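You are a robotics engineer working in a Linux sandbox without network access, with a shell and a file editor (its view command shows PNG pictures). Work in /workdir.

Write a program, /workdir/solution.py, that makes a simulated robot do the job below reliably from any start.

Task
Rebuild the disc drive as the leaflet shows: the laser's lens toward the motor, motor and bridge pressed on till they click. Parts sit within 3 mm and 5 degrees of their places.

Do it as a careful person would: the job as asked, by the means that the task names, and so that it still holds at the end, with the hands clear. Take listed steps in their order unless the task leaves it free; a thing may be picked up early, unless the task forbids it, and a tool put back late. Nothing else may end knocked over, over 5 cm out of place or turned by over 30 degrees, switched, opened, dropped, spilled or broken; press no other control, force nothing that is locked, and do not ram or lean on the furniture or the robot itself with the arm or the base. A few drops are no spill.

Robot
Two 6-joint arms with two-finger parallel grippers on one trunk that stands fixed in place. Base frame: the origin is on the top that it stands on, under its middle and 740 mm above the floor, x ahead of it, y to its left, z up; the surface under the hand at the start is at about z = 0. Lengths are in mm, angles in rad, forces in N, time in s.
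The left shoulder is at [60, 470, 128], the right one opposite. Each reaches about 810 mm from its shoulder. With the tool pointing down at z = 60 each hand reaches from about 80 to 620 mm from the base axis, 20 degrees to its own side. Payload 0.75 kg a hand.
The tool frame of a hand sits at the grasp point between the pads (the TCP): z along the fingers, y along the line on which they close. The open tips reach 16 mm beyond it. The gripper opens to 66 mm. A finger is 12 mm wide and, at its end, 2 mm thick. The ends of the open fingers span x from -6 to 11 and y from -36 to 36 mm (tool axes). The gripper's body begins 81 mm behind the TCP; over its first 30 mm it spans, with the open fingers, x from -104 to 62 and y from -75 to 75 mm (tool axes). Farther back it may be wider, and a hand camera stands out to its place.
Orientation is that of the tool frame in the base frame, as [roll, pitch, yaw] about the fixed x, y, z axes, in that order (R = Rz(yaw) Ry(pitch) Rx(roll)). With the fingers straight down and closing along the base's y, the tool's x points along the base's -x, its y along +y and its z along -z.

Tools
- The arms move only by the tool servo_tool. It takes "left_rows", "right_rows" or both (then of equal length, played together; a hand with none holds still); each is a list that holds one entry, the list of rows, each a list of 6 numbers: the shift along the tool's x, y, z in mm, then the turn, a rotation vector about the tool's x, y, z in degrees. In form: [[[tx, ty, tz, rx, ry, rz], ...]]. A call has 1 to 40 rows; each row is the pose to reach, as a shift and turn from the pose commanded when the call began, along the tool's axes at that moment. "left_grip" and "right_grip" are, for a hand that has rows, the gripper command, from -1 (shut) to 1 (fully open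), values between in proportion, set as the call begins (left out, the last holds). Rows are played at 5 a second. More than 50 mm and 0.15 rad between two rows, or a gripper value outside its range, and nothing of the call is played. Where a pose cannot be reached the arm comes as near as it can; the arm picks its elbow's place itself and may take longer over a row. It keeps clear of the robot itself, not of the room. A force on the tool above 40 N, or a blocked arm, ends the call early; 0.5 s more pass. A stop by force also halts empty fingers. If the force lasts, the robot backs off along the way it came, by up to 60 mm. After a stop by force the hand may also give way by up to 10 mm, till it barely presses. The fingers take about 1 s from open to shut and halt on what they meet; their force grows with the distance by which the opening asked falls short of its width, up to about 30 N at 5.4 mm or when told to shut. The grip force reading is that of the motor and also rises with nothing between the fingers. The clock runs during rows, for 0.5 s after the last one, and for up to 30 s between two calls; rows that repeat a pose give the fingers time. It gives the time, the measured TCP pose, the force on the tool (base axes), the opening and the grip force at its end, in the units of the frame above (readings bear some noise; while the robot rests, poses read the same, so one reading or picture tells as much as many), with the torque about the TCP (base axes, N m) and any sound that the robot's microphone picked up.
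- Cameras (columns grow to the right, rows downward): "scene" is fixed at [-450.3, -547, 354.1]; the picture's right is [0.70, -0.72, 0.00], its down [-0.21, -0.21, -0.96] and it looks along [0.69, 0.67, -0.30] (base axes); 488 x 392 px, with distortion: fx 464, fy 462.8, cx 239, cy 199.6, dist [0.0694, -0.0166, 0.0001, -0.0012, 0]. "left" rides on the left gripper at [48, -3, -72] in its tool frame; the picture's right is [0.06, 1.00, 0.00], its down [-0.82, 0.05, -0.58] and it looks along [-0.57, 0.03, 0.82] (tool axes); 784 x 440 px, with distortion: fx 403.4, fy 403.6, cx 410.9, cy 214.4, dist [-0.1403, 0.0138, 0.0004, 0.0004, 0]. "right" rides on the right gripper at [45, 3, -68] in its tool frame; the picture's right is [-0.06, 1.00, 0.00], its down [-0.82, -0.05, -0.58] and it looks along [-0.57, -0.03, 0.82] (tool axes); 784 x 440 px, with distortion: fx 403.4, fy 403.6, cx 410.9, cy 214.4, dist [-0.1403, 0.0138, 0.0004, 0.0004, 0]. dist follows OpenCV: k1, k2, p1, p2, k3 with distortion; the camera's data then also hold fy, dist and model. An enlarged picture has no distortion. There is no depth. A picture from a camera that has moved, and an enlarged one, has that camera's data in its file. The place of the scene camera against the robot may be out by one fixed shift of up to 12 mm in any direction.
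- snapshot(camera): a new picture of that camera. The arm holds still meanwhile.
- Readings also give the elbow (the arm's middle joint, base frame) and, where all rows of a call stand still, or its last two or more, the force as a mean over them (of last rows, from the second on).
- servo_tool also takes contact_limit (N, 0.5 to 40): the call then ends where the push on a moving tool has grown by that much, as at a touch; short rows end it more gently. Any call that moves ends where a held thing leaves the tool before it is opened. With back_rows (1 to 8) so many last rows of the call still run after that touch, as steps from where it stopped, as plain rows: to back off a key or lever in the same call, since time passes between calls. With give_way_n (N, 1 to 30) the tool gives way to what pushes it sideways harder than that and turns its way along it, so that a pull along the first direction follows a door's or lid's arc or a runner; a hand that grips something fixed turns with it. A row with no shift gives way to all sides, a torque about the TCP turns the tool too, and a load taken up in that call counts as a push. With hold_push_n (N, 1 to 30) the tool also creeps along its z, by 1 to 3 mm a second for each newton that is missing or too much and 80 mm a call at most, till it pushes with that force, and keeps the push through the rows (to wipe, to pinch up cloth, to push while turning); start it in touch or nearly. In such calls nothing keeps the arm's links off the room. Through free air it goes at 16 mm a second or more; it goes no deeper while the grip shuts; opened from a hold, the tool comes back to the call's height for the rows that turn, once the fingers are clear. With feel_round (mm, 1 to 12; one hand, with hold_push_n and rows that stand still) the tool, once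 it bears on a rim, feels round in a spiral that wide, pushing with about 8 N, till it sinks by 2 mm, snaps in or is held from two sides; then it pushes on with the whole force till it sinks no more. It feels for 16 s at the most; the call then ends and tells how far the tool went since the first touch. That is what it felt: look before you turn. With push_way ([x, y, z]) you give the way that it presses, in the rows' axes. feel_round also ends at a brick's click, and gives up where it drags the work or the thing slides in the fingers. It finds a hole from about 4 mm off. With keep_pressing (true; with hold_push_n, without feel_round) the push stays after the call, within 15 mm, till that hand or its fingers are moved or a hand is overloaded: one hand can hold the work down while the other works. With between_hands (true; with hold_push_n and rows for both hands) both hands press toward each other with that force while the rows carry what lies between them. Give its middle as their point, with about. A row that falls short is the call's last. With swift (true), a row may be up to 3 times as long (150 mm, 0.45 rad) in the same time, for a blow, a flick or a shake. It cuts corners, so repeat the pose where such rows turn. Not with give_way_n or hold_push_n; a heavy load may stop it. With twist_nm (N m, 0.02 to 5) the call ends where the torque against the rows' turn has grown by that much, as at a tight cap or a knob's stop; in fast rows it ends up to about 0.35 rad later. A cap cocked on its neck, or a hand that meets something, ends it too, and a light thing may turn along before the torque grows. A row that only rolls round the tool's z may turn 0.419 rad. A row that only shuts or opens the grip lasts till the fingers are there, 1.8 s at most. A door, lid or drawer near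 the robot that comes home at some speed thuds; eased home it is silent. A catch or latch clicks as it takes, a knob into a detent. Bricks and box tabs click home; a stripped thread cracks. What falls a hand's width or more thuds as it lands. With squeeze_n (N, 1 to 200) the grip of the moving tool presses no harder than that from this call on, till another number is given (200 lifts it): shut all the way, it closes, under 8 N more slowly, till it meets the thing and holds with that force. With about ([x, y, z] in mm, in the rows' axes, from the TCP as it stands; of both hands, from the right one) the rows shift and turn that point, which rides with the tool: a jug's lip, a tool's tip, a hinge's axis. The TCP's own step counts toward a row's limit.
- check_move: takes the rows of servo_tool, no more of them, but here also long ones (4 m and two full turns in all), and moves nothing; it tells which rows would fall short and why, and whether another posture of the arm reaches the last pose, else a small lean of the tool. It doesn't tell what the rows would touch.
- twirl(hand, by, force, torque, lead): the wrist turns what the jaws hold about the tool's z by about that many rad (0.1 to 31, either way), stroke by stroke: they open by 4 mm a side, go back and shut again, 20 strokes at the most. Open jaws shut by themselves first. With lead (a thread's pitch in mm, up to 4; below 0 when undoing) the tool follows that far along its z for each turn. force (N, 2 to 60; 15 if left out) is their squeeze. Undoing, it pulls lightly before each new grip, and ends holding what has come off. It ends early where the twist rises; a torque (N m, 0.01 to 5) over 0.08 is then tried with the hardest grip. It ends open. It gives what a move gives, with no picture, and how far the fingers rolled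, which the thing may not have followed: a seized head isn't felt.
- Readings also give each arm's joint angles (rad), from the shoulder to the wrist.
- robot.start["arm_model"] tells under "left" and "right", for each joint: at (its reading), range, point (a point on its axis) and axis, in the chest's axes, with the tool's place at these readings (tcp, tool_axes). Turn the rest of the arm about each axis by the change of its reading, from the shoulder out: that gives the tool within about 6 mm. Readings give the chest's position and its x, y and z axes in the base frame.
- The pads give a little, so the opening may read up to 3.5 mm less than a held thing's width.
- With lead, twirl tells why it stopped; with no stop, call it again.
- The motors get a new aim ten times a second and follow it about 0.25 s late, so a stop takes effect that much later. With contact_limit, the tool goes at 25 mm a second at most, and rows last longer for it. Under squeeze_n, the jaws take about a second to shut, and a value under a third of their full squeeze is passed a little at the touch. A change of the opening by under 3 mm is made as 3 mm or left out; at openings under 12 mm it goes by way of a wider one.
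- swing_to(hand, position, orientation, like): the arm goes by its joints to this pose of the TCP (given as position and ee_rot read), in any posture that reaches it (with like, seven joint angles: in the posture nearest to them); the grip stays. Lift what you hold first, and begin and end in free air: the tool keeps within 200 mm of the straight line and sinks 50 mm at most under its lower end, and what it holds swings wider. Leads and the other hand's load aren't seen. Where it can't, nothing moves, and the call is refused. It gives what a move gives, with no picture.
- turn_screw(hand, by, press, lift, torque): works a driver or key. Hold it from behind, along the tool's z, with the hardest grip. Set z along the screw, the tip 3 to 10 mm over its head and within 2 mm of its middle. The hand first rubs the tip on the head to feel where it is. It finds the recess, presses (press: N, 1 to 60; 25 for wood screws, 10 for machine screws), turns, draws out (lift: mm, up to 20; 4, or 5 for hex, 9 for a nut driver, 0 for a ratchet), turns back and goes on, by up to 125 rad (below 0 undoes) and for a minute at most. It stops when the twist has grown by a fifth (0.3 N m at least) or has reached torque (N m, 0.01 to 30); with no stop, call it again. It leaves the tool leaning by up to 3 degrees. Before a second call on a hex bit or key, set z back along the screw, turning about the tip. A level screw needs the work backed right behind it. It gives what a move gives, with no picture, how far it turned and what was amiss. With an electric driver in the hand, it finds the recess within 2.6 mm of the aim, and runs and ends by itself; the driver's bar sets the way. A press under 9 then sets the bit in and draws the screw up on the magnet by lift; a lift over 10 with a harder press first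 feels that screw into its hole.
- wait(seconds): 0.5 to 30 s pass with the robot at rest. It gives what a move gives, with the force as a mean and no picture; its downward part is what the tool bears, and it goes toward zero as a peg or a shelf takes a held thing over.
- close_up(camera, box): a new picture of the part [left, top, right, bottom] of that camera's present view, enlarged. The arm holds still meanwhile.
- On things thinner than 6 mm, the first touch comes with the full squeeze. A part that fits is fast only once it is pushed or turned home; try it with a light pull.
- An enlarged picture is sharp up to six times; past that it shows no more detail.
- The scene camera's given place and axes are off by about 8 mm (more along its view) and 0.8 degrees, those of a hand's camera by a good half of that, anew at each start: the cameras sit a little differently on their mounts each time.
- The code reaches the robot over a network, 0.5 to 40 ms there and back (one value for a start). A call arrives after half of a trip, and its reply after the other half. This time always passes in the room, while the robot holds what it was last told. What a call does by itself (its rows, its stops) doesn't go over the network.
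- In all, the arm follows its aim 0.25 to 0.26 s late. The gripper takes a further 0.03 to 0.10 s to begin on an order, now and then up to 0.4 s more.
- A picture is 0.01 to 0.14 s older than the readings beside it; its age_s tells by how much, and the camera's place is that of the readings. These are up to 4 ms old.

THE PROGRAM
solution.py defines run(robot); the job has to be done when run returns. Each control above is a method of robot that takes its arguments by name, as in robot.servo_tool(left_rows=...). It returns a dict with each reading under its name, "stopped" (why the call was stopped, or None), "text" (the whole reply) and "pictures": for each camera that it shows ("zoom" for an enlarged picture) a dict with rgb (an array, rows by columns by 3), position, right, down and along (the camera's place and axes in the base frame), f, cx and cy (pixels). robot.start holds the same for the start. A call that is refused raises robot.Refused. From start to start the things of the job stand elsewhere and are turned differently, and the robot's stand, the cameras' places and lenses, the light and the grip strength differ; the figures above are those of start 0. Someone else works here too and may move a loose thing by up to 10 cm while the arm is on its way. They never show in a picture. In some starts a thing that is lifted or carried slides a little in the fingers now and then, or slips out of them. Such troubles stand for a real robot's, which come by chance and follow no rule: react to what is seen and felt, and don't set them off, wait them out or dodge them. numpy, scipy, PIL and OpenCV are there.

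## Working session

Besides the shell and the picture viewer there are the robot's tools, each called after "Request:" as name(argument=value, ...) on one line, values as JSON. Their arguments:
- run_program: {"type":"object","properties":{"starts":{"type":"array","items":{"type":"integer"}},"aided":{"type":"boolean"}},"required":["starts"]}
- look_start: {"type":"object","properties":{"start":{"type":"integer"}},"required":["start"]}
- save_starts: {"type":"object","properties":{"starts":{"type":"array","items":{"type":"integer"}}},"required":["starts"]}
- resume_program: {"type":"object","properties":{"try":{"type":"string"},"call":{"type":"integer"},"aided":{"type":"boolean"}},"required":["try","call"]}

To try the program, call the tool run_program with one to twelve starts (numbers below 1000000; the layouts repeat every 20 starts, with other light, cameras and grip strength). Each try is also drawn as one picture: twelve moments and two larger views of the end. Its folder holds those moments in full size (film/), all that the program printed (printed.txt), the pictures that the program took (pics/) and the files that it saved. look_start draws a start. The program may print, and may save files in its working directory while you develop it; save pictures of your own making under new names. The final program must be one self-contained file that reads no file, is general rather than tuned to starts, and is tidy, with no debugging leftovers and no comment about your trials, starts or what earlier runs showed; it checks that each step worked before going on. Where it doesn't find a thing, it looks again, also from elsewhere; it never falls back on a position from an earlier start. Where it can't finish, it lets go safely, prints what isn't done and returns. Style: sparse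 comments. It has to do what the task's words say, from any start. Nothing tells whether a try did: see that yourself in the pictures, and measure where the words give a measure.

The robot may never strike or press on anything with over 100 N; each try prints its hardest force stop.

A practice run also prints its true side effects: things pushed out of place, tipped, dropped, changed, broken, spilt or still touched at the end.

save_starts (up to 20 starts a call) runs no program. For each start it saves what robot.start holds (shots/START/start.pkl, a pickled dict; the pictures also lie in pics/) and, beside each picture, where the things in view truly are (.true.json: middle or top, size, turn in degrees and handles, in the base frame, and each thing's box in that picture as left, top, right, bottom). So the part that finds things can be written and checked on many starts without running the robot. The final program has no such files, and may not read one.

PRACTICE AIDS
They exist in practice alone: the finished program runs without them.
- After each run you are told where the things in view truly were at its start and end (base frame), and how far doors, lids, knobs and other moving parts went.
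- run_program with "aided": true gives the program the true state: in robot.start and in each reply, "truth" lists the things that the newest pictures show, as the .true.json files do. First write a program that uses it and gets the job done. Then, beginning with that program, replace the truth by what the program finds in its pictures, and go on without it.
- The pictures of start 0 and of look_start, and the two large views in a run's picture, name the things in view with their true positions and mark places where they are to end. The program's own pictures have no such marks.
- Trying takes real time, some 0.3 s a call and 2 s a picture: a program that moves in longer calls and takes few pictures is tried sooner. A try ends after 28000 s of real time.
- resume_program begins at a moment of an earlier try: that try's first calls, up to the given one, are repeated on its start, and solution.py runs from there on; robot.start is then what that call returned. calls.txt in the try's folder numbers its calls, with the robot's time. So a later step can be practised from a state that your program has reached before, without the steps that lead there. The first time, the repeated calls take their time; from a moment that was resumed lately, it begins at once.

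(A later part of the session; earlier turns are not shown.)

```bash
cd /workdir && cat src/b_parts.py src/e_world.py
```

```text
from a_vision import *

# ---------------------------------------------------------------- the drive
# The bench frame lies on the table under the middle of the chassis, x toward the leaflet.
# A part's own frame lies in the middle of its underside, with the bench's axes once it is fitted.

FLOOR, STANDS, DECK_LEVEL, TOWER_TOP = 11.3, 16.0, 23.2, 50.0
POSTS = [(48, 42), (-48, 42), (48, 2), (-48, 2)]
PINS = {"small gear": (-15.5, -46), "large gear": (-46, -46)}
SIDES = (-1, 1)


def span(side, a, b):
    return sorted((side * a, side * b))


def loop(corners):
    return list(zip(corners, corners[1:] + corners[:1]))


def oblong(x0, x1, y0, y1, z):
    return loop([(x0, y0, z), (x1, y0, z), (x1, y1, z), (x0, y1, z)])


def chassis_shape(with_board):
    solids = [(-75, 75, -85, 85, 8, FLOOR, GREY), (73, 75, -85, 85, FLOOR, 20, DARK), (-75, -72, -85, 85, 8, 24, DARK),
              (24, 68, -78, -24, FLOOR, 12.8, GREEN), (48, -58, 9.9, 12.8, 25.5, GREY)]
    rings = []
    for s in SIDES:
        solids += [(-72, 75, *span(s, 83, 85), FLOOR, 20, DARK), (-31.8, -8.2, *span(s, 72.5, 82.9), FLOOR, TOWER_TOP, DARK),
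                   (-20, s * 77.6, 2.4, TOWER_TOP, 57.4, DARK)]
        rings += [(-20, s * 77.6, 1, 59)]
        for t in SIDES:
            solids += [(*span(t, 75.6, 83.7), *span(s, 50, 93.7), 8, 14, DARK), (*span(t, 45, 75.6), *span(s, 85.6, 93.7), 8, 14, DARK)]
    solids += [(x, y, 2.45, FLOOR, 30, GREY) for x, y in POSTS] + [(x, y, 1.9, FLOOR, 23.3, GREY) for x, y in PINS.values()]
    rings += [(x, y, 1, 32) for x, y in POSTS] + [(x, y, 0.8, 25.3) for x, y in PINS.values()]
    if with_board:
        solids += [(-150, 150, -340, 340, 0, 8, BOARD), (-50, 139, 14.5, 8, 15.5, DARK)]
        solids += [(x - 4, x + 4, 195, 265, 8, STANDS, DARK) for x in (-84, -16)] + [(56, 114, y - 4, y + 4, 8, STANDS, DARK) for y in (168, 272)]
    return Shape(solids, rings=rings)


def gear_shape(teeth, root, tip, paint):
    corners = [(spin(360 * k / teeth) @ [r, y, 5]).tolist() for k in range(teeth)
               for r, y in ((root, -1.15), (tip, -0.55), (tip, 0.55), (root, 1.15))]
    shape = Shape([(0, 0, 7, 5, 17, paint)], [(0, 0, root + 0.5, 0, 4.9, paint)], [(0, 0, 2.4, 16.3), (0, 0, 2.4, 0)] * 2, loop(corners), 0.8)
    # The hole is countersunk, so the hub's top doesn't hide it.
    shape.rounds[0, 4] = 16.3
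    return shape


CHASSIS, BENCH = chassis_shape(False), chassis_shape(True)


class Kind:
    """A sort of part. grips: (direction of closing in degrees, width); tips: fingertip heights, the best first;
    period: the turn after which it looks the same (0 if it is round); size: its radius seen from above."""

    def __init__(self, name, shape, size, grips, tips, period=0, count=1, squeeze=200):
        self.name, self.shape, self.size = name, shape, size
        self.grips, self.tips, self.period, self.count, self.squeeze = grips, tips, period, count, squeeze
        self.round = period < 90
        self.large = size > 25
        self.depths = (0, -2, 2, -4, 4, -6, 6) if self.large else (0, -2, 2)

    def phases(self, T):
        """A gear's pose for each way that its teeth may stand."""
        return [T @ pose(spin(a)) for a in (range(0, self.period, 4) if 0 < self.period < 90 else [0])]


DAMPER = Kind("damper", Shape([(0, 0, 7, 0, 12, YELLOW)], rings=[(0, 0, 3.75, 12), (0, 0, 3.75, 0)], step=0.8),
              8, [(0, 14)], (3.5, 5.5, 7.5), count=4, squeeze=5)
SMALL_GEAR = Kind("small gear", gear_shape(18, 10.5, 12.5, RED), 12, [(0, 14)], (8.5, 10.5, 12.5), period=20)
LARGE_GEAR = Kind("large gear", gear_shape(30, 17, 19, WHITE), 18, [(0, 14)], (8.5, 10.5, 12.5), period=12)
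DECK = Kind("deck", Shape(
    [(-56, 56, -28, 28, 0, 3.75, DARK), (-20, 0, 16.6, 3.75, 8.75, WHITE)] + [(-37.8, 40.1, *span(s, 25.6, 28), 3.75, 10.55, DARK) for s in SIDES],
    [(0, 44, *span(s, 20.3, 23.8), 5, 8, DARK) for s in SIDES] + [(10.45, 39.9, *span(s, 16.35, 19.6), 3.75, 7.26, WHITE) for s in SIDES]
    + [(-20, 0, 14.75, 3.75, 8.77, DARK), (10.45, 13.7, -19.6, 19.6, 3.75, 7.26, WHITE), (36.5, 39.9, -19.6, 19.6, 3.75, 7.26, WHITE)],
    [(s * 48, t * 20, 3.1, 3.75) for s in SIDES for t in SIDES] + [(-20, 0, 14.75, 8.76)],
    oblong(13.7, 36.5, -16.35, 16.35, 7.3) + [((x, -18, 8.8), (x, 18, 8.8)) for x in (10.45, 39.9)], 1.5),
    28, [(90, 56)], (1.0, 3.5, 6.5), period=360)
MOTOR = Kind("motor", Shape(
    [(0, 0, 13.15, 0, 12.55, BRASS), (0, 0, 13.55, 12.55, 15.85, DARK)], [(0, 0, 7.35, 15.85, 17, DARK), (0, 0, 4, 17, 19.8, DARK)],
    [(0, 0, 7.38, 15.95)], step=1), 14, [(0, 27)], (7.5, 9.5, 11.0))
LASER = Kind("laser block", Shape(
    [(-10.7, 10.7, -15.85, 15.85, 0, 15.7, GREY)], [(3, 10.65, -13.08, 13.08, 15.7, 15.8, ORANGE), (-4.97, 0, 4.4, 15.7, 15.8, BLUE)],
    [(-4.97, 0, 4.51, 16.07)], oblong(3, 10.65, -13.08, 13.08, 15.85), 2.6, stress=6), 15, [(0, 22), (90, 32)], (7.5, 9.0, 11.0), period=360)
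BRIDGE = Kind("bridge", Shape(
    [(-20, 20, -85, 85, 0, 6.3, BLUE)] + [(*span(s, 17.75, 20), -68, 68, 6.3, 11.4, BLUE) for s in SIDES],
    rings=[(0, s * 77.6, 3, 6.3) for s in SIDES], step=1.5, bores=[(0, 22.3, 11.95, 0, 6.3)]), 26, [(0, 40)], (1.0, 3.5, 6.5), period=360)
CLAMP = Kind("disc clamp", Shape(
    [(0, 0, 10.9, 0, 6.1, WHITE), (0, 0, 15.2, 6.1, 8.7, WHITE), (0, 0, 9, 8.7, 19.7, WHITE)], [(0, 0, 6.05, 19.7, 20, DARK)],
    [(0, 0, 6.08, 20.3)], step=1), 15, [(0, 18)], (11.5, 13.5, 15.5))
KINDS = [DAMPER, SMALL_GEAR, LARGE_GEAR, DECK, MOTOR, LASER, BRIDGE, CLAMP]


class Seat:
    """Where a part goes. depth: how far it sinks from first touch; base: the seat of the part that carries it;
    clicks: it has to be pressed home."""

    def __init__(self, kind, place, depth, base=None, clicks=False):
        self.kind, self.T, self.depth, self.base, self.clicks = kind, pose(p=place), depth, base, clicks
        self.part = None


def leaflet_steps():
    deck = Seat(DECK, (0, 22, DECK_LEVEL), 9)
    bridge = Seat(BRIDGE, (-20, 0, TOWER_TOP), 9, clicks=True)
    return [Seat(DAMPER, (x, y, FLOOR), 20.7) for x, y in POSTS] + [
        Seat(SMALL_GEAR, (*PINS["small gear"], FLOOR), 14), Seat(LARGE_GEAR, (*PINS["large gear"], FLOOR), 14), deck,
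        Seat(MOTOR, (-20, 22, DECK_LEVEL + 3.75), 5, deck, clicks=True), Seat(LASER, (25.1, 22, DECK_LEVEL + 3.75), 5, deck), bridge,
        Seat(CLAMP, (-20, 22, TOWER_TOP - 1), 7.5, bridge)]
from d_hand import *

# ---------------------------------------------------------------- finding things

AREA = (-320, 230, -490, 430)
LEAFLET_FOOT, LEAFLET_SLOPE, LEAFLET_HEIGHT = 170.0, 193 / 265, 265.0


class Thing:
    def __init__(self, kind, T, quality=0.0):
        self.kind, self.T, self.quality = kind, T, quality
        self.merit = self.edges = self.colours = self.shown = 0.0
        self.seat, self.failures = None, 0

    def middle(self):
        return apply(self.T, self.kind.shape.centre)

    def cloud(self):
        return apply(self.T, self.kind.shape.cloud)


def in_chassis(P):
    return (np.abs(P[..., :2]) < [88, 98]).all(-1)


def better(*things):
    return max(things, key=lambda t: t.quality)


def upended(kind, T):
    return T @ pose(rot([np.pi, 0, 0]), 2 * kind.shape.centre)


def levelled(kind, T):
    """For a round part, the same pose with its y axis level; the right way up if both ends are alike."""
    if kind is DAMPER and T[2, 2] < 0:
        T = upended(kind, T)
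    if kind.period == 0 and tilt(T) > 3:
        T = T @ pose(about_z(np.arctan2(T[2, 1], T[2, 0])))
    return T


def rests(kind, upright):
    """Orientations in which a part may be found."""
    if upright:
        return [spin(a) for a in ([0] if kind.round else range(0, 360, 10 if kind.large else 15))]
    if kind.large:
        along, across = np.eye(3)[np.argsort(-np.ptp(kind.shape.cloud, axis=0))[:2]]
        slopes = [(roll, 0) for roll in (0, 22, -22, 44, -44, 66, -66)] + [(roll, pitch) for roll in (0, 25, -25) for pitch in (14, -14)]
        return [spin(a) @ rot(np.radians(pitch) * across) @ rot(np.radians(roll) * along) for a in range(0, 360, 8) for roll, pitch in slopes]
    tipped = lambda way, angle: spin(way) @ about_y(np.radians(angle))
    if kind.round:
        angles = (30, 90) if kind is DAMPER else (12, 24, 36, 48, 65, 90, 115, 135)
        return [tipped(w, a) for a in angles for w in range(0, 360, 15)] + [tipped(0, 180)]
    return ([tipped(w, 24) @ spin(a) for w in range(0, 360, 60) for a in range(0, 360, 20)] + [tipped(w, 180) for w in range(0, 360, 20)]
            + [tipped(w, 90) @ spin(a) for w in range(0, 360, 20) for a in range(0, 360, 90)])


class World:
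    """What is known of the things on the bench."""

    def __init__(self):
        self.things = []
        self.duds, self.hints = [], {}
        self.leaflet_ys = np.arange(-300.0, 301, 15)

    def others(self, thing):
        return [t for t in self.things if t is not thing]

    def twins(self, kind, without=None):
        return [t for t in self.others(without) if t.kind is kind and (t.seat or t.quality > 0.55)]

    def ground(self, P, without=None):
        """The height of the table, the fixture or a fitted part under each point."""
        above = np.c_[np.reshape(P, (-1, 3))[:, :2], np.full(np.size(P) // 3, 200.0)]
        drop = np.minimum(BENCH.cast(above, -UP)[1], 200)
        for thing in self.others(without):
            if thing.seat:
                local = apply(inv(thing.T), above)
                bored = np.any([np.hypot(*(local[:, :2] - bore[:2]).T) < bore[2] for bore in thing.kind.shape.bores], axis=0)
                drop = np.minimum(drop, np.where(bored, local[:, 2], thing.kind.shape.cast(local, -thing.T[2, :3])[1]))
        return 200 - drop

    def leaflet(self):
        z, y = np.meshgrid(np.arange(0, LEAFLET_HEIGHT + 1, 15), self.leaflet_ys)
        return np.c_[LEAFLET_FOOT + LEAFLET_SLOPE * z.ravel(), y.ravel(), z.ravel()]

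    def trim_leaflet(self, view):
        """The leaflet does not stand where the table shows behind its foot."""
        y, z = np.meshgrid(self.leaflet_ys, [15, 25, 35.0])
        green = view.picture.paints(apply(view.back, np.dstack([LEAFLET_FOOT + LEAFLET_SLOPE * z, y, z])))[..., TABLE]
        self.leaflet_ys = self.leaflet_ys[(green.min(0) < 0.7) | (np.abs(self.leaflet_ys) < 120)]

    def spots(self, view, kind, inside):
        """Places in the picture that have about a part's colours and size, the likeliest first."""
        cell, level = 2.5, 10 + kind.shape.centre[2]
        if not hasattr(view, "plan"):
            x, y = np.meshgrid(np.arange(*AREA[:2], cell), np.arange(*AREA[2:], cell), indexing="ij")
            view.floor = np.dstack([x, y, np.full_like(x, 15)])
            view.plan = view.picture.paints(apply(view.back, view.floor))
        paints = np.unique(kind.shape.paint)
        blob = np.zeros(view.plan.shape[:2], np.float32)
        bare = view.blanked(self.twins(kind)).shows(view.floor, 1).reshape(blob.shape)
        for group, size in [(paints, kind.size)] + [([p], kind.size / 2) for p in paints if p == ORANGE]:
            seen = np.minimum(view.plan[..., group].sum(-1), bare).astype(np.float32)
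            inner, outer = (cv2.GaussianBlur(seen, (0, 0), k * size / cell) for k in (0.45, 1.5))
            blob = np.maximum(blob, inner - outer)
        peaks = (blob > 0.22) & (blob >= cv2.dilate(blob, np.ones((int(kind.size / cell) * 2 + 1,) * 2)))
        P = view.floor[peaks][np.argsort(-blob[peaks])]
        eye = view.camera[:3, 3]
        P = eye + (P - eye) * (level - eye[2]) / (15 - eye[2])
        on_leaflet = (P[:, 0] > LEAFLET_FOOT + 8) & (np.abs(P[:, 1:2] - self.leaflet_ys).min(1) < 10)
        return P[~on_leaflet & (inside | ~in_chassis(P)) & (np.linalg.norm(P - eye, axis=1) < 520)]

    def rested(self, view, kind, T, level):
        """T moved along the line of sight until the part lies on that level."""
        ray = apply(T, kind.shape.centre) - view.camera[:3, 3]
        return pose(T[:3, :3], T[:3, 3] + ray * (level - apply(T, kind.shape.cloud)[:, 2].min()) / ray[2])

    def judge(self, view, kind, T, prior, others, thorough=False):
        """Fits a part from a guess (bench frame). Its quality counts both edges and colours."""
        guess, prior = view.back @ T, turned(prior, view.back)
        fits = [refine(view.picture, kind.shape, G, G, prior, others, (9, 5, 3, 1.8)) for G in kind.phases(guess)]
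        if thorough:
            guess = guess if kind.period == 360 else fittest(fits).T
            fits.append(locate(view.picture, kind.shape, guess, prior, 14, others, 2, kind.depths))
        fit = fittest(fits)
        if fit.count < 20:
            return Thing(kind, T)
        thing = Thing(kind, levelled(kind, view.camera @ fit.T))
        thing.merit, thing.edges, thing.colours = fit.merit, fit.score, max(match(view.picture, kind.shape, [fit.T], 0)[0][0], 0)
        colours = max(thing.colours, np.interp(thing.colours, [0.1, 0.24], [0, 0.5]) * kind.large)
        thing.shown = fit.count / len(Outline(view.picture, kind.shape, fit.T, whole=True).P)
        lowest, under = thing.cloud()[:, 2].min(), self.ground(thing.cloud()[::9])
        astray = max(min(under.min(), FLOOR) - lowest, lowest - under.max()) - view.height_doubt - 3
        thing.quality = (thing.edges * np.sqrt(colours) * min(thing.shown / (0.5 if kind.large else 0.8), 1) - np.clip(0.03 * astray, 0, 0.15)
                         - np.interp(tilt(thing.T), [6, 12, 90, 180], [0, 0.04, 0.08, 0.2]))
        return thing

    def hiders(self, view, without=None):
        return view.occluders(t for t in self.others(without) if t.seat) + [(CHASSIS, view.back, -1.0)]

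    def recognise(self, view, kind, spot, reach, without=None, passes=(True, False)):
        """The part of that kind that best explains the picture within reach of the spot: upright, or else tipped."""
        view, others = view.blanked(self.twins(kind, without)), self.hiders(view, without)
        best = Thing(kind, pose(p=spot))
        if apply(view.back, spot)[2] < 40:
            return best
        for upright in passes:
            poses = [view.back @ pose(R, spot - R @ kind.shape.centre) for R in rests(kind, upright)]
            count, guesses = (1 if kind.round else 3) if upright else 5, []
            if upright or not kind.large:
                guesses = [T for score, T in match(view.picture, kind.shape, poses, reach)[:count] if score > 0.2]
                if kind.large:
                    guesses = [match(view.picture, kind.shape, [T @ pose(spin(a)) for a in range(-6, 7, 2)], 8)[0][1] for T in guesses]
            poses = [G for T in poses for G in kind.phases(T)[::2]]
            if in_chassis(spot) or (kind.large and not upright):
                guesses += [T for score, T in sweep(view.picture, kind.shape, poses, reach)[:count] if score > 0.5]
            if guesses and not kind.large:
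                shift = np.r_[apply(guesses[0], kind.shape.centre) - apply(view.back, spot), 0, 0, 0]
                guesses += [T for _, T in sweep(view.picture, kind.shape, [moved(T, shift) for T in poses], 5)[:1 if upright else 8]]
            for T in (view.camera @ T for T in guesses):
                around = apply(T, kind.shape.centre) + kind.size * np.array([[0, 0, 0], [1, 0, 0], [-1, 0, 0], [0, 1, 0], [0, -1, 0]])
                levels = np.unique(self.ground(around, without).round())[:3]
                for level in np.unique(np.r_[levels, [STANDS] * kind.large]) if upright or in_chassis(spot) else levels[:1]:
                    prior = belief([6, 6, view.height_doubt + 0.7], [1, 1, 10]) if upright else belief([6, 6, 4], 15)
                    best = better(best, self.judge(view, kind, self.rested(view, kind, T, level), prior, others))
            if kind.large and best.edges > 0.3 and best.quality < 0.62:
                best = better(best, self.slid(view, best, others))
            if kind.period == 360 and best.quality > 0.15:
                best = better(best, self.judge(view, kind, best.T, belief(5, 4), others, thorough=True))
            if best.quality > (0.58 if kind.large else 0.7):
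                break
        return best

    def slid(self, view, thing, others):
        """A long part looks much the same when shifted along its length or turned end for end, so those are tried too."""
        kind = thing.kind
        length = np.ptp(kind.shape.cloud, axis=0)[:2]
        along, prior = np.eye(3)[np.argmax(length)], turned(belief(4, 3), view.back)
        guesses = [view.back @ thing.T @ pose(spin(a), d * along) for a in (0, 180) for d in np.arange(-0.3, 0.31, 0.04) * length.max()]
        fit = fittest(refine(view.picture, kind.shape, G, G, prior, others, (10, 5, 2)) for G in guesses)
        return self.judge(view, kind, view.camera @ fit.T, belief(4, 3), others)

    def settled(self, view, thing, without=None):
        """A slight tilt is hard to see, so a part that fits about as well lying level is taken to be level."""
        kind, T = thing.kind, thing.T
        if tilt(T) > 10:
            return thing
        R = onto(T[:3, 2], UP) @ T[:3, :3]
        level = pose(R, thing.middle() - R @ kind.shape.centre)
        floors = self.ground(thing.cloud()[::3], without)
        floor = floors[np.argmin(np.abs(floors - level[2, 3]))]
        doubt = view.height_doubt if abs(floor - level[2, 3]) < 4 + view.height_doubt else None
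        level = self.judge(view, kind, self.rested(view, kind, level, floor) if doubt else level,
                           belief([4, 4, doubt or 4], [0.4, 0.4, 5]), self.hiders(view, without), thorough=True)
        return level if level.merit > thing.merit - 0.07 else thing

    def review(self, view, without=None):
        """Forgets the loose parts that are plainly no longer where they were."""
        for thing in self.others(without):
            if thing.seat or not view.shows(thing.cloud()[::5], 10).all() or np.linalg.norm(thing.middle() - view.camera[:3, 3]) > 400:
                continue
            outline, bare = (Outline(view.picture, thing.kind.shape, view.back @ thing.T, hiders) for hiders in (
                view.occluders(self.others(thing)) + [(CHASSIS, view.back, 0.0)], ()))
            if len(outline.P) > 0.8 * len(bare.P) and match(view.picture, thing.kind.shape, [view.back @ thing.T], 10)[0][0] < 0.15:
                note("gone", thing.kind.name, describe(thing))  #dev
                self.things.remove(thing)

    def notice(self, view, inside=False):
        """Adds the missing parts that the picture shows."""
        self.trim_leaflet(view)
        for upright in (True, False):
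            for kind in self.missing():
                spots = [(spot, 45 if kind.large else 18 if in_chassis(spot) else 8)
                         for spot in self.spots(view, kind, inside)[:kind.count + (4 if upright else 2)]]
                if kind in self.hints and view.shows(self.hints[kind], 20).all():
                    spots.insert(0, (self.hints[kind], 60))
                for spot, reach in spots:
                    if reach < 60 and any(not t.seat and t.quality > (0.55 if upright else 0.45) and self.covers(t, spot) for t in self.things):
                        continue
                    thing = self.recognise(view, kind, spot, reach, passes=[upright])
                    if thing.quality > 0.3: note("  spot", kind.name, spot.round(), describe(thing))  #dev
                    if thing.quality > 0.38 + 0.2 * sum(k is kind and np.linalg.norm(thing.middle() - p) < 15 for k, p in self.duds):
                        self.add(self.settled(view, thing))

    @staticmethod
    def covers(thing, point):
        local = np.abs(apply(inv(thing.T), point) - thing.kind.shape.centre)
        return (local < np.ptp(thing.kind.shape.cloud, axis=0) / 2 + 5).all()

    def add(self, thing):
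        rivals = [t for t in self.things if self.covers(t, thing.middle()) or self.covers(thing, t.middle())]
        rivals = [t for t in rivals if not t.seat or t.kind is thing.kind]
        if any(t.seat or t.quality >= thing.quality for t in rivals):
            return
        self.things = [t for t in self.things if t not in rivals] + [thing]
        same = sorted((t for t in self.things if t.kind is thing.kind), key=lambda t: (not t.seat, -t.quality))
        self.things = [t for t in self.things if t not in same[thing.kind.count:]]

    def missing(self, least=0.5):
        return [k for k in sorted(KINDS, key=lambda k: not k.large) if sum(t.kind is k and (t.quality > least or bool(t.seat)) for t in self.things) < k.count]


def describe(t):  #dev
    return "%s yaw %.1f tilt %.1f q %.2f (e %.2f m %.2f c %.2f s %.2f)" % (t.T[:3, 3].round(1), np.degrees(np.arctan2(t.T[1, 0], t.T[0, 0])), tilt(t.T), t.quality, t.edges, t.merit, t.colours, getattr(t, "shown", 1))  #dev
```

```bash
cd /workdir && cat src/c_arm.py src/d_hand.py
```

```text
from a_vision import *

# ---------------------------------------------------------------- arms

UPPER_ARM, FOREARM, HAND = np.array([59.5, 0.0, 300.0]), 300.0, 199.7
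LOWEST = np.array([-3.0, -1.7, 0.55, -2.0, 0.25, -2.98])
HIGHEST = np.array([3.0, 1.16, 2.95, 2.0, 2.14, 2.98])
STIFFNESS = np.array([300.0, 300, 300, 110, 110, 110])
SCATTER = np.array([1.2, 2.0, 3.0, 2.0, 2.5, 3.0]) * 1e-3
BEARING = 11.0


class Trouble(Exception):
    """A step that did not work."""


class NoWay(Trouble):
    """A pose that the arm can't get to."""


class Gone(Trouble):
    """A part is not where it was."""


class Dropped(Gone):
    """A part has left the fingers."""


def about_y(a):
    c, s = np.cos(a), np.sin(a)
    return np.array([[c, 0, s], [0, 1, 0], [-s, 0, c]])


def about_z(a):
    c, s = np.cos(a), np.sin(a)
    return np.array([[c, -s, 0], [s, c, 0], [0, 0, 1]])


def downward(yaw, lean=0.0):
    """Fingers down, the camera looking toward yaw, the tips leaning that way (degrees)."""
    return spin(yaw) @ about_y(-np.radians(lean)) @ np.diag([-1.0, 1.0, -1.0])


def levers(q):
    """The loads on the shoulder and the elbow, about 1 at full stretch."""
    outer = np.sin(q[1] + q[2])
    return (UPPER_ARM @ [np.cos(q[1]), 0, np.sin(q[1])] + FOREARM * outer) / 500, outer


def note(*words):  #dev
    if "LOG" in globals(): jot(len(LOG) - 1, *words)  #dev
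    else: print(*words)  #dev
#dev
#dev
class Arm:
    """One arm, in the coordinates of its own readings. Its commands lead each joint by that joint's friction."""

    def __init__(self, robot, side):
        self.robot, self.side = robot, side
        self.shoulder = np.array([60.0, 470.0 if side == "left" else -470.0, 128.0])
        self.take(robot.start)
        self.command = self.forward(self.q - [0, 0.010, 0.004, 0, 0, 0])
        self.way = np.zeros(6)
        self.band = np.zeros((6, 2))
        self.band_doubt = np.array([np.diag([4e-3, h]) ** 2 for h in (7e-4, 2.5e-3, 1.5e-3, 7e-4, 7e-4, 7e-4)])
        self.sounds = []

    def links(self, q):
        """The elbow, the wrist and the tool's pose."""
        R = about_z(q[0]) @ about_y(q[1])
        elbow = self.shoulder + R @ UPPER_ARM
        R = R @ about_y(q[2])
        wrist = elbow + FOREARM * R[:, 2]
        R = R @ about_z(q[3]) @ about_y(q[4]) @ about_z(q[5])
        return elbow, wrist, pose(R, wrist + HAND * R[:, 2])

    def forward(self, q):
        return self.links(q)[2]

    def joints(self, T):
        w = T[:3, 3] - HAND * T[:3, 2] - self.shoulder
        upper, d = np.linalg.norm(UPPER_ARM), np.linalg.norm(w)
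        bend = np.arccos(np.clip((d * d - upper ** 2 - FOREARM ** 2) / (2 * upper * FOREARM), -1, 1))
        skew = np.arctan2(UPPER_ARM[0], UPPER_ARM[2])
        rise = np.arctan2(np.hypot(w[0], w[1]), w[2]) - np.arctan2(FOREARM * np.sin(bend), upper + FOREARM * np.cos(bend))
        waist = np.arctan2(w[1], w[0])
        R = (about_z(waist) @ about_y(rise + bend)).T @ T[:3, :3]
        return np.array([waist, rise - skew, bend + skew, np.arctan2(R[1, 2], R[0, 2]),
                         np.arccos(np.clip(R[2, 2], -1, 1)), np.arctan2(R[2, 1], -R[2, 0])])

    def lead(self, q):
        """How far the command has to be ahead of each joint: sag, and friction that grows with the load."""
        inner, outer = levers(q)
        middle = np.array([0, -20 * inner, -9 * outer, 0, 0, 0]) * 1e-3 + self.band[:, 0]
        half = np.array([2.3, 13.5 * inner, 6.5 * outer, 1.5, 2.2, 1.5]) * 1e-3 + self.band[:, 1]
        return middle + self.way * np.maximum(half, 0)

    def take(self, reply):
        self.read = pose(Rotation.from_euler("xyz", reply[self.side + "_ee_rot"]).as_matrix(), reply[self.side + "_position"])
        self.q = self.joints(self.read)
        self.opening = reply[self.side + "_opening"]
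        self.grip_force = reply[self.side + "_grasp_force"]
        self.force = np.array(reply[self.side + "_ft_force"])
        self.stopped = reply.get("stopped")

    def _rows(self, aims):
        rows, last = [], np.zeros(3)
        for T in inv(self.command) @ np.array(aims):
            turn = Rotation.from_matrix(T[:3, :3]).as_rotvec()
            last = min(turn, turn - 2 * np.pi * unit(turn), key=lambda v: np.linalg.norm(v - last))
            rows.append(np.r_[T[:3, 3], np.degrees(last)].round(4).tolist())
        return {self.side + "_rows": [rows]}

    def allows(self, path):
        """Whether the arm stays clear of the robot itself along these joint places."""
        aims = self._subdivided([self.forward(q) for q in path])
        return not self._short_rows(aims[::-1 - len(aims) // 40][::-1])

    def gets_to(self, q):
        """Whether the arm is clear of the robot itself at these joint places, whatever the way there."""
        goal = self.forward(q + self.lead(q))
        over = self.joints(raised(goal, 110))
        return 6 not in self._short_rows([self.forward(self.q + (over - self.q) * k / 4) for k in range(1, 5)] + [raised(goal, 40), goal])

    def _short_rows(self, aims):
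        try:
            verdict, short, rest = self.robot.check_move(**self._rows(aims))["text"].partition("short")
        except self.robot.Refused:
            return [len(aims)]
        return [int(row) for row in re.findall(r"\d+", rest.split("(")[0])] or [len(aims)] * bool(short)

    def play(self, aims, **options):
        """Sends commanded poses as they are; True if nothing stopped it."""
        try:
            reply = self.robot.servo_tool(**self._rows(aims), **options)
        except self.robot.Refused as refusal:
            raise Trouble("a move was refused: %s" % refusal)
        self.take(reply)
        self.command = self.read if self.stopped else aims[-1]
        if not self.stopped and "out of reach" in reply["text"]:
            self.stopped, self.command = "out of reach", self.forward(self.q + self.lead(self.q))
        self.sounds += re.findall("snap|click|pop", str(reply.get("heard")))
        if reply.get("heard"): note("heard", reply["heard"])  #dev
        return not self.stopped

    def follow(self, path, learn=True, **options):
        """Goes through these joint places."""
        aims, q, turned_joints = [], self.q, np.zeros(6, bool)
        for goal in path:
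            going = np.abs(goal - q) > 2.5e-4
            self.way = np.where(going, np.sign(goal - q), self.way)
            q, turned_joints = np.where(going, goal, q), turned_joints | going
            aims.append(self.forward(q + self.lead(q)))
        aims = self._subdivided(aims)
        before = self.q
        for k in range(0, len(aims), 20):
            if self.play(aims[k:k + 20], **options) and self.force[2] > BEARING:
                self.stopped = "it bears on something"
            if self.stopped:
                return False
        if learn:
            self._learn(np.linalg.norm(q - before), q - self.q, turned_joints)
        return True

    def _subdivided(self, aims):
        rows, last = [], self.command
        for T in aims:
            x = gap(T, last)
            n = 1 + int(max(np.linalg.norm(x[:3]) / 48, np.linalg.norm(x[3:]) / 0.145))
            rows += [moved(last, x * k / n) for k in range(1, n + 1)]
            last = T
        return rows

    def _learn(self, travel, miss, turned_joints):
        """A small Kalman filter per joint for the middle and the half width of its dead band."""
        for j in range(6):
            self.band_doubt[j] += np.diag([(0.008 * travel) ** 2 + 9e-4 ** 2, (0.001 * travel) ** 2 + 1e-4 ** 2])
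            if turned_joints[j]:
                h = np.array([1.0, self.way[j]])
                gain = self.band_doubt[j] @ h / (h @ self.band_doubt[j] @ h + SCATTER[j] ** 2)
                self.band[j] += gain * np.clip(miss[j], -0.015, 0.015)
                self.band_doubt[j] -= np.outer(gain, h @ self.band_doubt[j])

    def route(self, stops, pace, start=None):
        """Joint places through the stops, swinging round the shoulder and eased in and out; pace is in mm a row, for each leg."""
        knots = [self.read if start is None else start] + list(stops)
        Q = np.array([self.joints(T) for T in knots])
        P = np.array([T[:3, 3] for T in knots]) - self.shoulder
        polar = np.c_[np.hypot(P[:, 0], P[:, 1]), np.unwrap(np.arctan2(P[:, 1], P[:, 0])), P[:, 2]]
        rows = np.maximum(np.linalg.norm(np.diff(P, axis=0), axis=1) / pace, np.abs(np.diff(Q, axis=0)).max(1) / 0.12)
        marks = np.r_[0, np.cumsum(rows + 1e-6)]
        path, done = [], 0.0
        while done < marks[-1]:
            done = min(marks[-1], done + min(1.0, 0.35 + done, 0.15 + 0.5 * (marks[-1] - done)))
            R = self.forward([np.interp(done, marks, column) for column in Q.T])[:3, :3]
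            r, a, z = (np.interp(done, marks, column) for column in polar.T)
            path.append(self.joints(pose(R, self.shoulder + [r * np.cos(a), r * np.sin(a), z])))
        return path + path[-1:]

    def glide(self, stops, pace=35.0, **options):
        return self.follow(self.route(stops, pace), **options)

    def land(self, T, within=0.7, tries=3):
        """Comes to rest at T with every joint turning as it does on the way down, so that the way on down is true."""
        q = self.joints(T)
        run = q - self.joints(raised(T, 9))
        run = np.where(run > -1e-3, 1, -1) * np.maximum(np.abs(run), 0.006)
        for _ in range(tries):
            far = int(np.linalg.norm(gap(self.forward(q - run), self.read)[:3]) / 14)
            start = [self.q + (q - run - self.q) * (k + 1) / (far + 1) for k in range(far)]
            if not self.follow(start + [q - k * run for k in (1, 1, 0.66, 0.33, 0, 0)]):
                return False
            miss = gap(T, self.read)
            if np.hypot(*miss[:2]) < within and abs(miss[2]) < 1.6:
                break
        return True

    def carry_on(self, shift, pace, **options):
        """Shifts the command, which keeps its lead."""
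        n = 1 + int(np.linalg.norm(shift[:3]) / pace)
        return self.play([moved(self.command, shift * min(k / n, 1)) for k in range(1, n + 2)], **options)

    def grip(self, opening, rows=6, **options):
        """Sets the fingers (mm; 0 shuts them) while the arm holds still."""
        return self.play([self.command] * rows, **{self.side + "_grip": float(np.clip(opening / 33 - 1, -1, 1))}, **options)
from b_parts import *
from c_arm import *

# ---------------------------------------------------------------- hands and their cameras

TIP = np.array([2.8, 0.0, 16.0])
MODEL_NOISE = np.linalg.inv(belief(0.6, 0.2))


def finger_edges(opening):
    lines = []
    for s in SIDES:
        inner, outer, far, near_root, far_root = [(x, s * (opening / 2 + y), z) for x, y, z in (
            (7.64, 0.09, 16), (7.64, 1.65, 16), (-2.06, -0.13, 15.5), (13.66, 14.66, -14), (-20.14, 4.94, -34))]
        lines += [(outer, near_root), (inner, far), (far, far_root), (inner, outer)]
    return Shape(lines=lines, step=1.0)


def hand_solids(opening, stroke=0.0):
    """A finger over its closing stroke, its root, the camera and the body, as half spaces n . (x, |y|, z) <= d."""
    def box(x0, x1, y0, y1, z0, z1):
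        return [(-1, 0, 0, -x0), (1, 0, 0, x1), (0, -1, 0, -y0), (0, 1, 0, y1), (0, 0, -1, -z0), (0, 0, 1, z1)]
    w = opening / 2
    finger = [(0, 0, 1, 16), (0, 0, -1, 81), (0, -1, -0.1, stroke - w - 1.5), (0, 1, 0.434, w + 8.6), (1, 0, 0.2, 10.9), (-1, 0, 0.365, 7.9)]
    planes = np.array([finger, box(-35, 24.5, w + 3.5, w + 25, -81, -42.5), box(25, 80, -27, 27, -100, -56),
                       box(-104, 62, -75, 75, -150, -81)], float)
    return planes / np.linalg.norm(planes[..., :3], axis=-1, keepdims=True)


class View:
    """A picture with the camera's and the tool's pose in the bench frame."""

    def __init__(self, picture, camera, tool):
        self.picture, self.camera, self.tool = picture, camera, tool
        self.back = inv(camera)
        self.anchored, self.height_doubt = False, 3.0

    def shows(self, P, margin=3):
        return self.picture.shows(apply(self.back, P).reshape(-1, 3), margin)

    def blanked(self, things):
        """The same view with these things painted out."""
        view = copy(self)
        view.picture, covered = copy(self.picture), np.uint8(self.picture.covered)
        for C in (apply(self.back, thing.cloud()) for thing in things):
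            if C[:, 2].min() > 20:
                cv2.fillConvexPoly(covered, cv2.convexHull(np.int32(self.picture.project(C))), 1)
        view.picture.covered = covered > 0
        return view

    def occluders(self, things):
        return [(thing.kind.shape, self.back @ thing.T, 0.6) for thing in things]


class Hand(Arm):
    """An arm in the bench frame. What it sees of the bench calibrates its joints; its fingers calibrate its camera."""

    def __init__(self, robot, side):
        super().__init__(robot, side)
        first = Picture(robot.start["pictures"][side])
        self.given_mount = self.mount = inv(self.read) @ first.given
        self.finger_fits = []
        u, v = np.meshgrid(np.arange(1.5, first.width, 4), np.arange(1.5, first.height, 4))
        self.rays = first.rays(np.dstack([u, v])).reshape(*u.shape, 3)
        self.cast, self.open_picture = first.cast, first
        first.covered = self._cover(first)
        # The bench's pose, the joints' offsets, the tool's offset, and the give of shoulder and elbow.
        self.expected = np.r_[275.0, np.zeros(19)]
        self.spread = np.r_[90, 90, 4, np.radians([0.3, 0.3, 2] + [2.2] * 6), [1.5] * 3, np.radians([0.5] * 3 + [0.8] * 2)]
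        self.x, self.covariance = self.expected.copy(), np.diag(self.spread ** 2)
        self.sightings = []
        self.anchor, self.residual = np.eye(4), np.zeros(6)
        self.barred, self.faults = [], 0

    def offsets(self, q, x):
        return x[6:12] + np.r_[0, x[18:] * levers(q), 0, 0, 0]

    def model(self, q, x):
        return inv(moved(np.eye(4), x[:6])) @ self.forward(q + self.offsets(q, x)) @ moved(np.eye(4), x[12:18]) @ self.mount

    def local(self, camera):
        """What the last sighting showed beyond the model; it holds only nearby."""
        return self.residual * np.exp(-np.sum((gap(camera, self.anchor) * [1, 1, 1, 150, 150, 150]) ** 2) / 150 ** 2)

    def camera(self):
        C = self.model(self.q, self.x)
        return moved(C, self.local(C))

    def tool(self):
        return self.camera() @ inv(self.mount)

    def from_base(self):
        return inv(moved(np.eye(4), self.x[:6]))

    def posture(self, T):
        """The joint readings at which the tool is at T, or None if it can't get there."""
        C = T @ self.mount
        C = moved(C, -self.local(C))
        wanted = moved(np.eye(4), self.x[:6]) @ C @ inv(moved(np.eye(4), self.x[12:18]) @ self.mount)
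        true = self.joints(wanted)
        q = true - self.offsets(true - self.offsets(true, self.x), self.x)
        return q if true[2] > 0.3 and (q > LOWEST).all() and (q < HIGHEST).all() else None

    def reading(self, T):
        q = self.posture(T)
        if q is None:
            raise NoWay("a pose is out of reach")
        return self.forward(q)

    def bear(self, force, point):
        """Bears straight down with so many newtons at a point of the tool. The joints are soft, so each is led by its share."""
        heights = jacobian(lambda q: apply(self.model(q, self.x) @ inv(self.mount), point)[2:], self.q)[0]
        torques = -force * heights / 1000
        self.way = np.clip(torques, -1, 1)
        last, aim = self.command, self.forward(self.q + self.lead(self.q) + torques / STIFFNESS)
        n = 1 + int(np.linalg.norm(gap(aim, last)[:3]) / 6)
        return self.play([moved(last, gap(aim, last) * min(k / n, 1)) for k in range(1, n + 3)])

    def feel(self, force, width):
        """Lets the tool down and feels round under a light push until it sinks."""
        down = unit(gap(self.reading(raised(self.tool(), -10)), self.reading(self.tool()))[:3])
        self.play([self.command] * 5, hold_push_n=force, feel_round=width, push_way=(down @ self.command[:3, :3]).round(4).tolist())
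        note("felt", self.stopped and self.stopped[25:90], self.force)  #dev
        self.command = self.read
        if not self.stopped:
            # Only a stop makes the commanded pose known again.
            self.carry_on(np.r_[30 * down, 0, 0, 0], 2.5, contact_limit=3)
            note("synced", self.stopped and self.stopped[:60], self.force)  #dev

    def bar(self, T, width=0.15):
        """Keeps later plans away from a pose that could not be reached."""
        self.barred += [(q, width) for q in [self.posture(T)] if q is not None]

    def doubt(self):
        """The covariance of the camera's pose."""
        C = self.model(self.q, self.x)
        J = jacobian(lambda x: gap(self.model(self.q, x), C), self.x)
        return 2 * J @ self.covariance @ J.T + MODEL_NOISE

    def viewpoint(self, target, R, distance, above=16.0):
        """The tool pose with orientation R that shows the target so many degrees above the picture's middle."""
        ray = np.array([0, -np.sin(np.radians(above)), np.cos(np.radians(above))])
        return pose(R, target - R @ apply(self.mount, ray * distance))

    def look(self, things=(), holding=None):
        """Takes a picture; things may hide the bench, and so may the held (kind, pose in the tool frame)."""
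        picture = Picture(self.robot.snapshot(camera=self.side)["pictures"][self.side])
        self.read = picture.given @ inv(self.given_mount)
        self.q = self.joints(self.read)
        if len(self.finger_fits) < 3 and self.opening > 60:
            self._find_fingers(picture)
        picture.covered = self._cover(picture)
        picture.balance(self.cast)
        self.cast = picture.cast
        others = [(thing.kind.shape, inv(self.camera()) @ thing.T, 1.0) for thing in things]
        if holding:
            others.append((holding[0].shape, inv(self.mount) @ holding[1], 1.5))
        anchored = self._find_bench(picture, others)
        view = View(picture, self.camera(), self.tool())
        view.anchored, view.height_doubt = anchored, min(np.sqrt(self.doubt()[2, 2]), 4.0)
        if "NOTES" in globals(): NOTES.append(("view", len(LOG) - 1, self.side, view.camera, self.mount, self.opening, self.cast, anchored, view.height_doubt, [(t.kind.name, t.T, bool(t.seat), t.quality) for t in things]))  #dev
        return view

    def _find_fingers(self, picture):
        edges, guess, prior = finger_edges(self.opening), inv(self.given_mount), belief(6, 0.3)
        starts = [inv(self.mount)] if self.finger_fits else [
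            locate(picture, edges, moved(guess, np.r_[0, 0, d, 0, 0, 0]), prior, 50, tries=2).T for d in (-12, -6, 0, 6, 12)]
        fit = max((refine(picture, edges, T, guess, prior, scales=(10, 6, 4, 2.5, 1.8)) for T in starts), key=lambda f: f.score)
        note("fingers", self.side, round(fit.score, 2), inv(fit.T)[:3, 3].round(2))  #dev
        if fit.score > 0.72:
            self.finger_fits.append((fit.score, gap(inv(fit.T), self.given_mount)))
            scores, shifts = zip(*self.finger_fits)
            self.mount = moved(self.given_mount, np.average(shifts, 0, np.array(scores) ** 12))

    def _cover(self, picture):
        covered = np.zeros(self.rays.shape[:2], bool)
        for s in SIDES:
            eye, d = self.mount[:3, 3] * [1, s, 1], self.rays @ self.mount[:3, :3].T * [1, s, 1]
            for planes in hand_solids(self.opening)[:2]:
                rate = d @ planes[:, :3].T
                t = (planes[:, 3] - planes[:, :3] @ eye) / rate
                covered |= np.where(rate < 0, t, 0).max(-1) < np.where(rate > 0, t, np.inf).min(-1)
        covered = cv2.resize(np.uint8(covered), (picture.width, picture.height), interpolation=cv2.INTER_NEAREST)
        return cv2.dilate(covered, np.ones((9, 9))) > 0

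    def _find_bench(self, picture, others):
        guess = inv(self.camera())
        A = jacobian(lambda x: gap(inv(moved(inv(guess), x)), guess), np.zeros(6))
        doubt = A @ self.doubt() @ A.T
        prior = np.linalg.inv(doubt)
        shift = np.sqrt(np.trace(doubt[:2, :2]))
        pixels = shift * picture.f / max(guess[2, 3], 150)
        if pixels > 22 and picture.shows(apply(guess, CHASSIS.cloud)).mean() < 0.3:
            return False
        if pixels > 22:
            fit = self._search_chassis(picture, guess, min(2.5 * shift, 170))
            if fit.score > 0.45:
                fit = refine(picture, BENCH, fit.T, guess, prior / 4, others, (3, 1.8))
        elif pixels > 2:
            fit = locate(picture, BENCH, guess, prior, min(3 * pixels, 45), others, tries=2)
        else:
            fit = refine(picture, BENCH, guess, guess, prior, others)
        if len(self.sightings) < 5 or fit.score < 0.6:
            shaken = shake(picture, BENCH, fit.T if fit.count else guess, others, 8 if len(self.sightings) < 5 or fit.score < 0.45 else 2)
            if shaken.score > fit.score + 0.04:
                note("shaken", round(fit.score, 2), round(shaken.score, 2))  #dev
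                fit = fittest([fit, refine(picture, BENCH, shaken.T, guess, prior / 4, others, (3, 1.8))])
        note("bench", self.side, round(pixels, 1), round(fit.score, 2), fit.count, gap(inv(fit.T), inv(guess))[:3].round(1))  #dev
        if fit.score < 0.45 or fit.count < 60:
            return False
        A = jacobian(lambda x: gap(inv(moved(inv(fit.T), x)), fit.T), np.zeros(6))
        H = A.T @ fit.information @ A
        sighting = (self.q, inv(fit.T), H @ np.linalg.inv(np.eye(6) + MODEL_NOISE @ H))
        self.sightings.append(sighting)
        self._calibrate()
        if fit.score > 0.6 and fit.count > 400 and np.linalg.norm(gap(inv(fit.T), self.model(self.q, self.x))[:3]) > 4:
            note("recalibrating")  #dev
            self.sightings = [(q, seen, W / 50) for q, seen, W in self.sightings[-5:-1]] + [sighting]
            self._calibrate()
        self.anchor = self.model(self.q, self.x)
        self.residual = gap(inv(fit.T), self.anchor)
        return True

    def _search_chassis(self, picture, guess, reach):
        starts = [guess]
        for reach in (reach, 12):
            middle = starts[0]
            poses = [middle @ pose(spin(a)) for a in (-9, -4.5, 0, 4.5, 9)]
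            poses = [moved(T, np.r_[T[:3, 3] * k, 0, 0, 0]) for T in poses for k in (0, -0.07, 0.07)]
            starts = [T for _, T in match(picture, CHASSIS, poses, reach)[:3]]
        fits = [locate(picture, CHASSIS, T, belief(20, 5), 14, tries=1) for T in starts]
        return max((refine(picture, CHASSIS, f.T, f.T, belief(20, 5), scales=(8, 5, 3, 1.8)) for f in fits), key=lambda f: f.score)

    def _calibrate(self):
        for _ in range(4 if len(self.sightings) < 6 else 1):
            H = np.diag(self.spread ** -2.0)
            g = H @ (self.x - self.expected)
            for q, seen, W in self.sightings[:6] + self.sightings[6:][-30:]:
                miss = gap(self.model(q, self.x), seen)
                J = jacobian(lambda x: gap(self.model(q, x), seen), self.x)
                if len(self.sightings) > 5:
                    W = W / (1 + miss @ W @ miss / 40)
                H += J.T @ W @ J
                g += J.T @ W @ miss
            self.covariance = np.linalg.inv(H)
            self.x = self.x - self.covariance @ g
```

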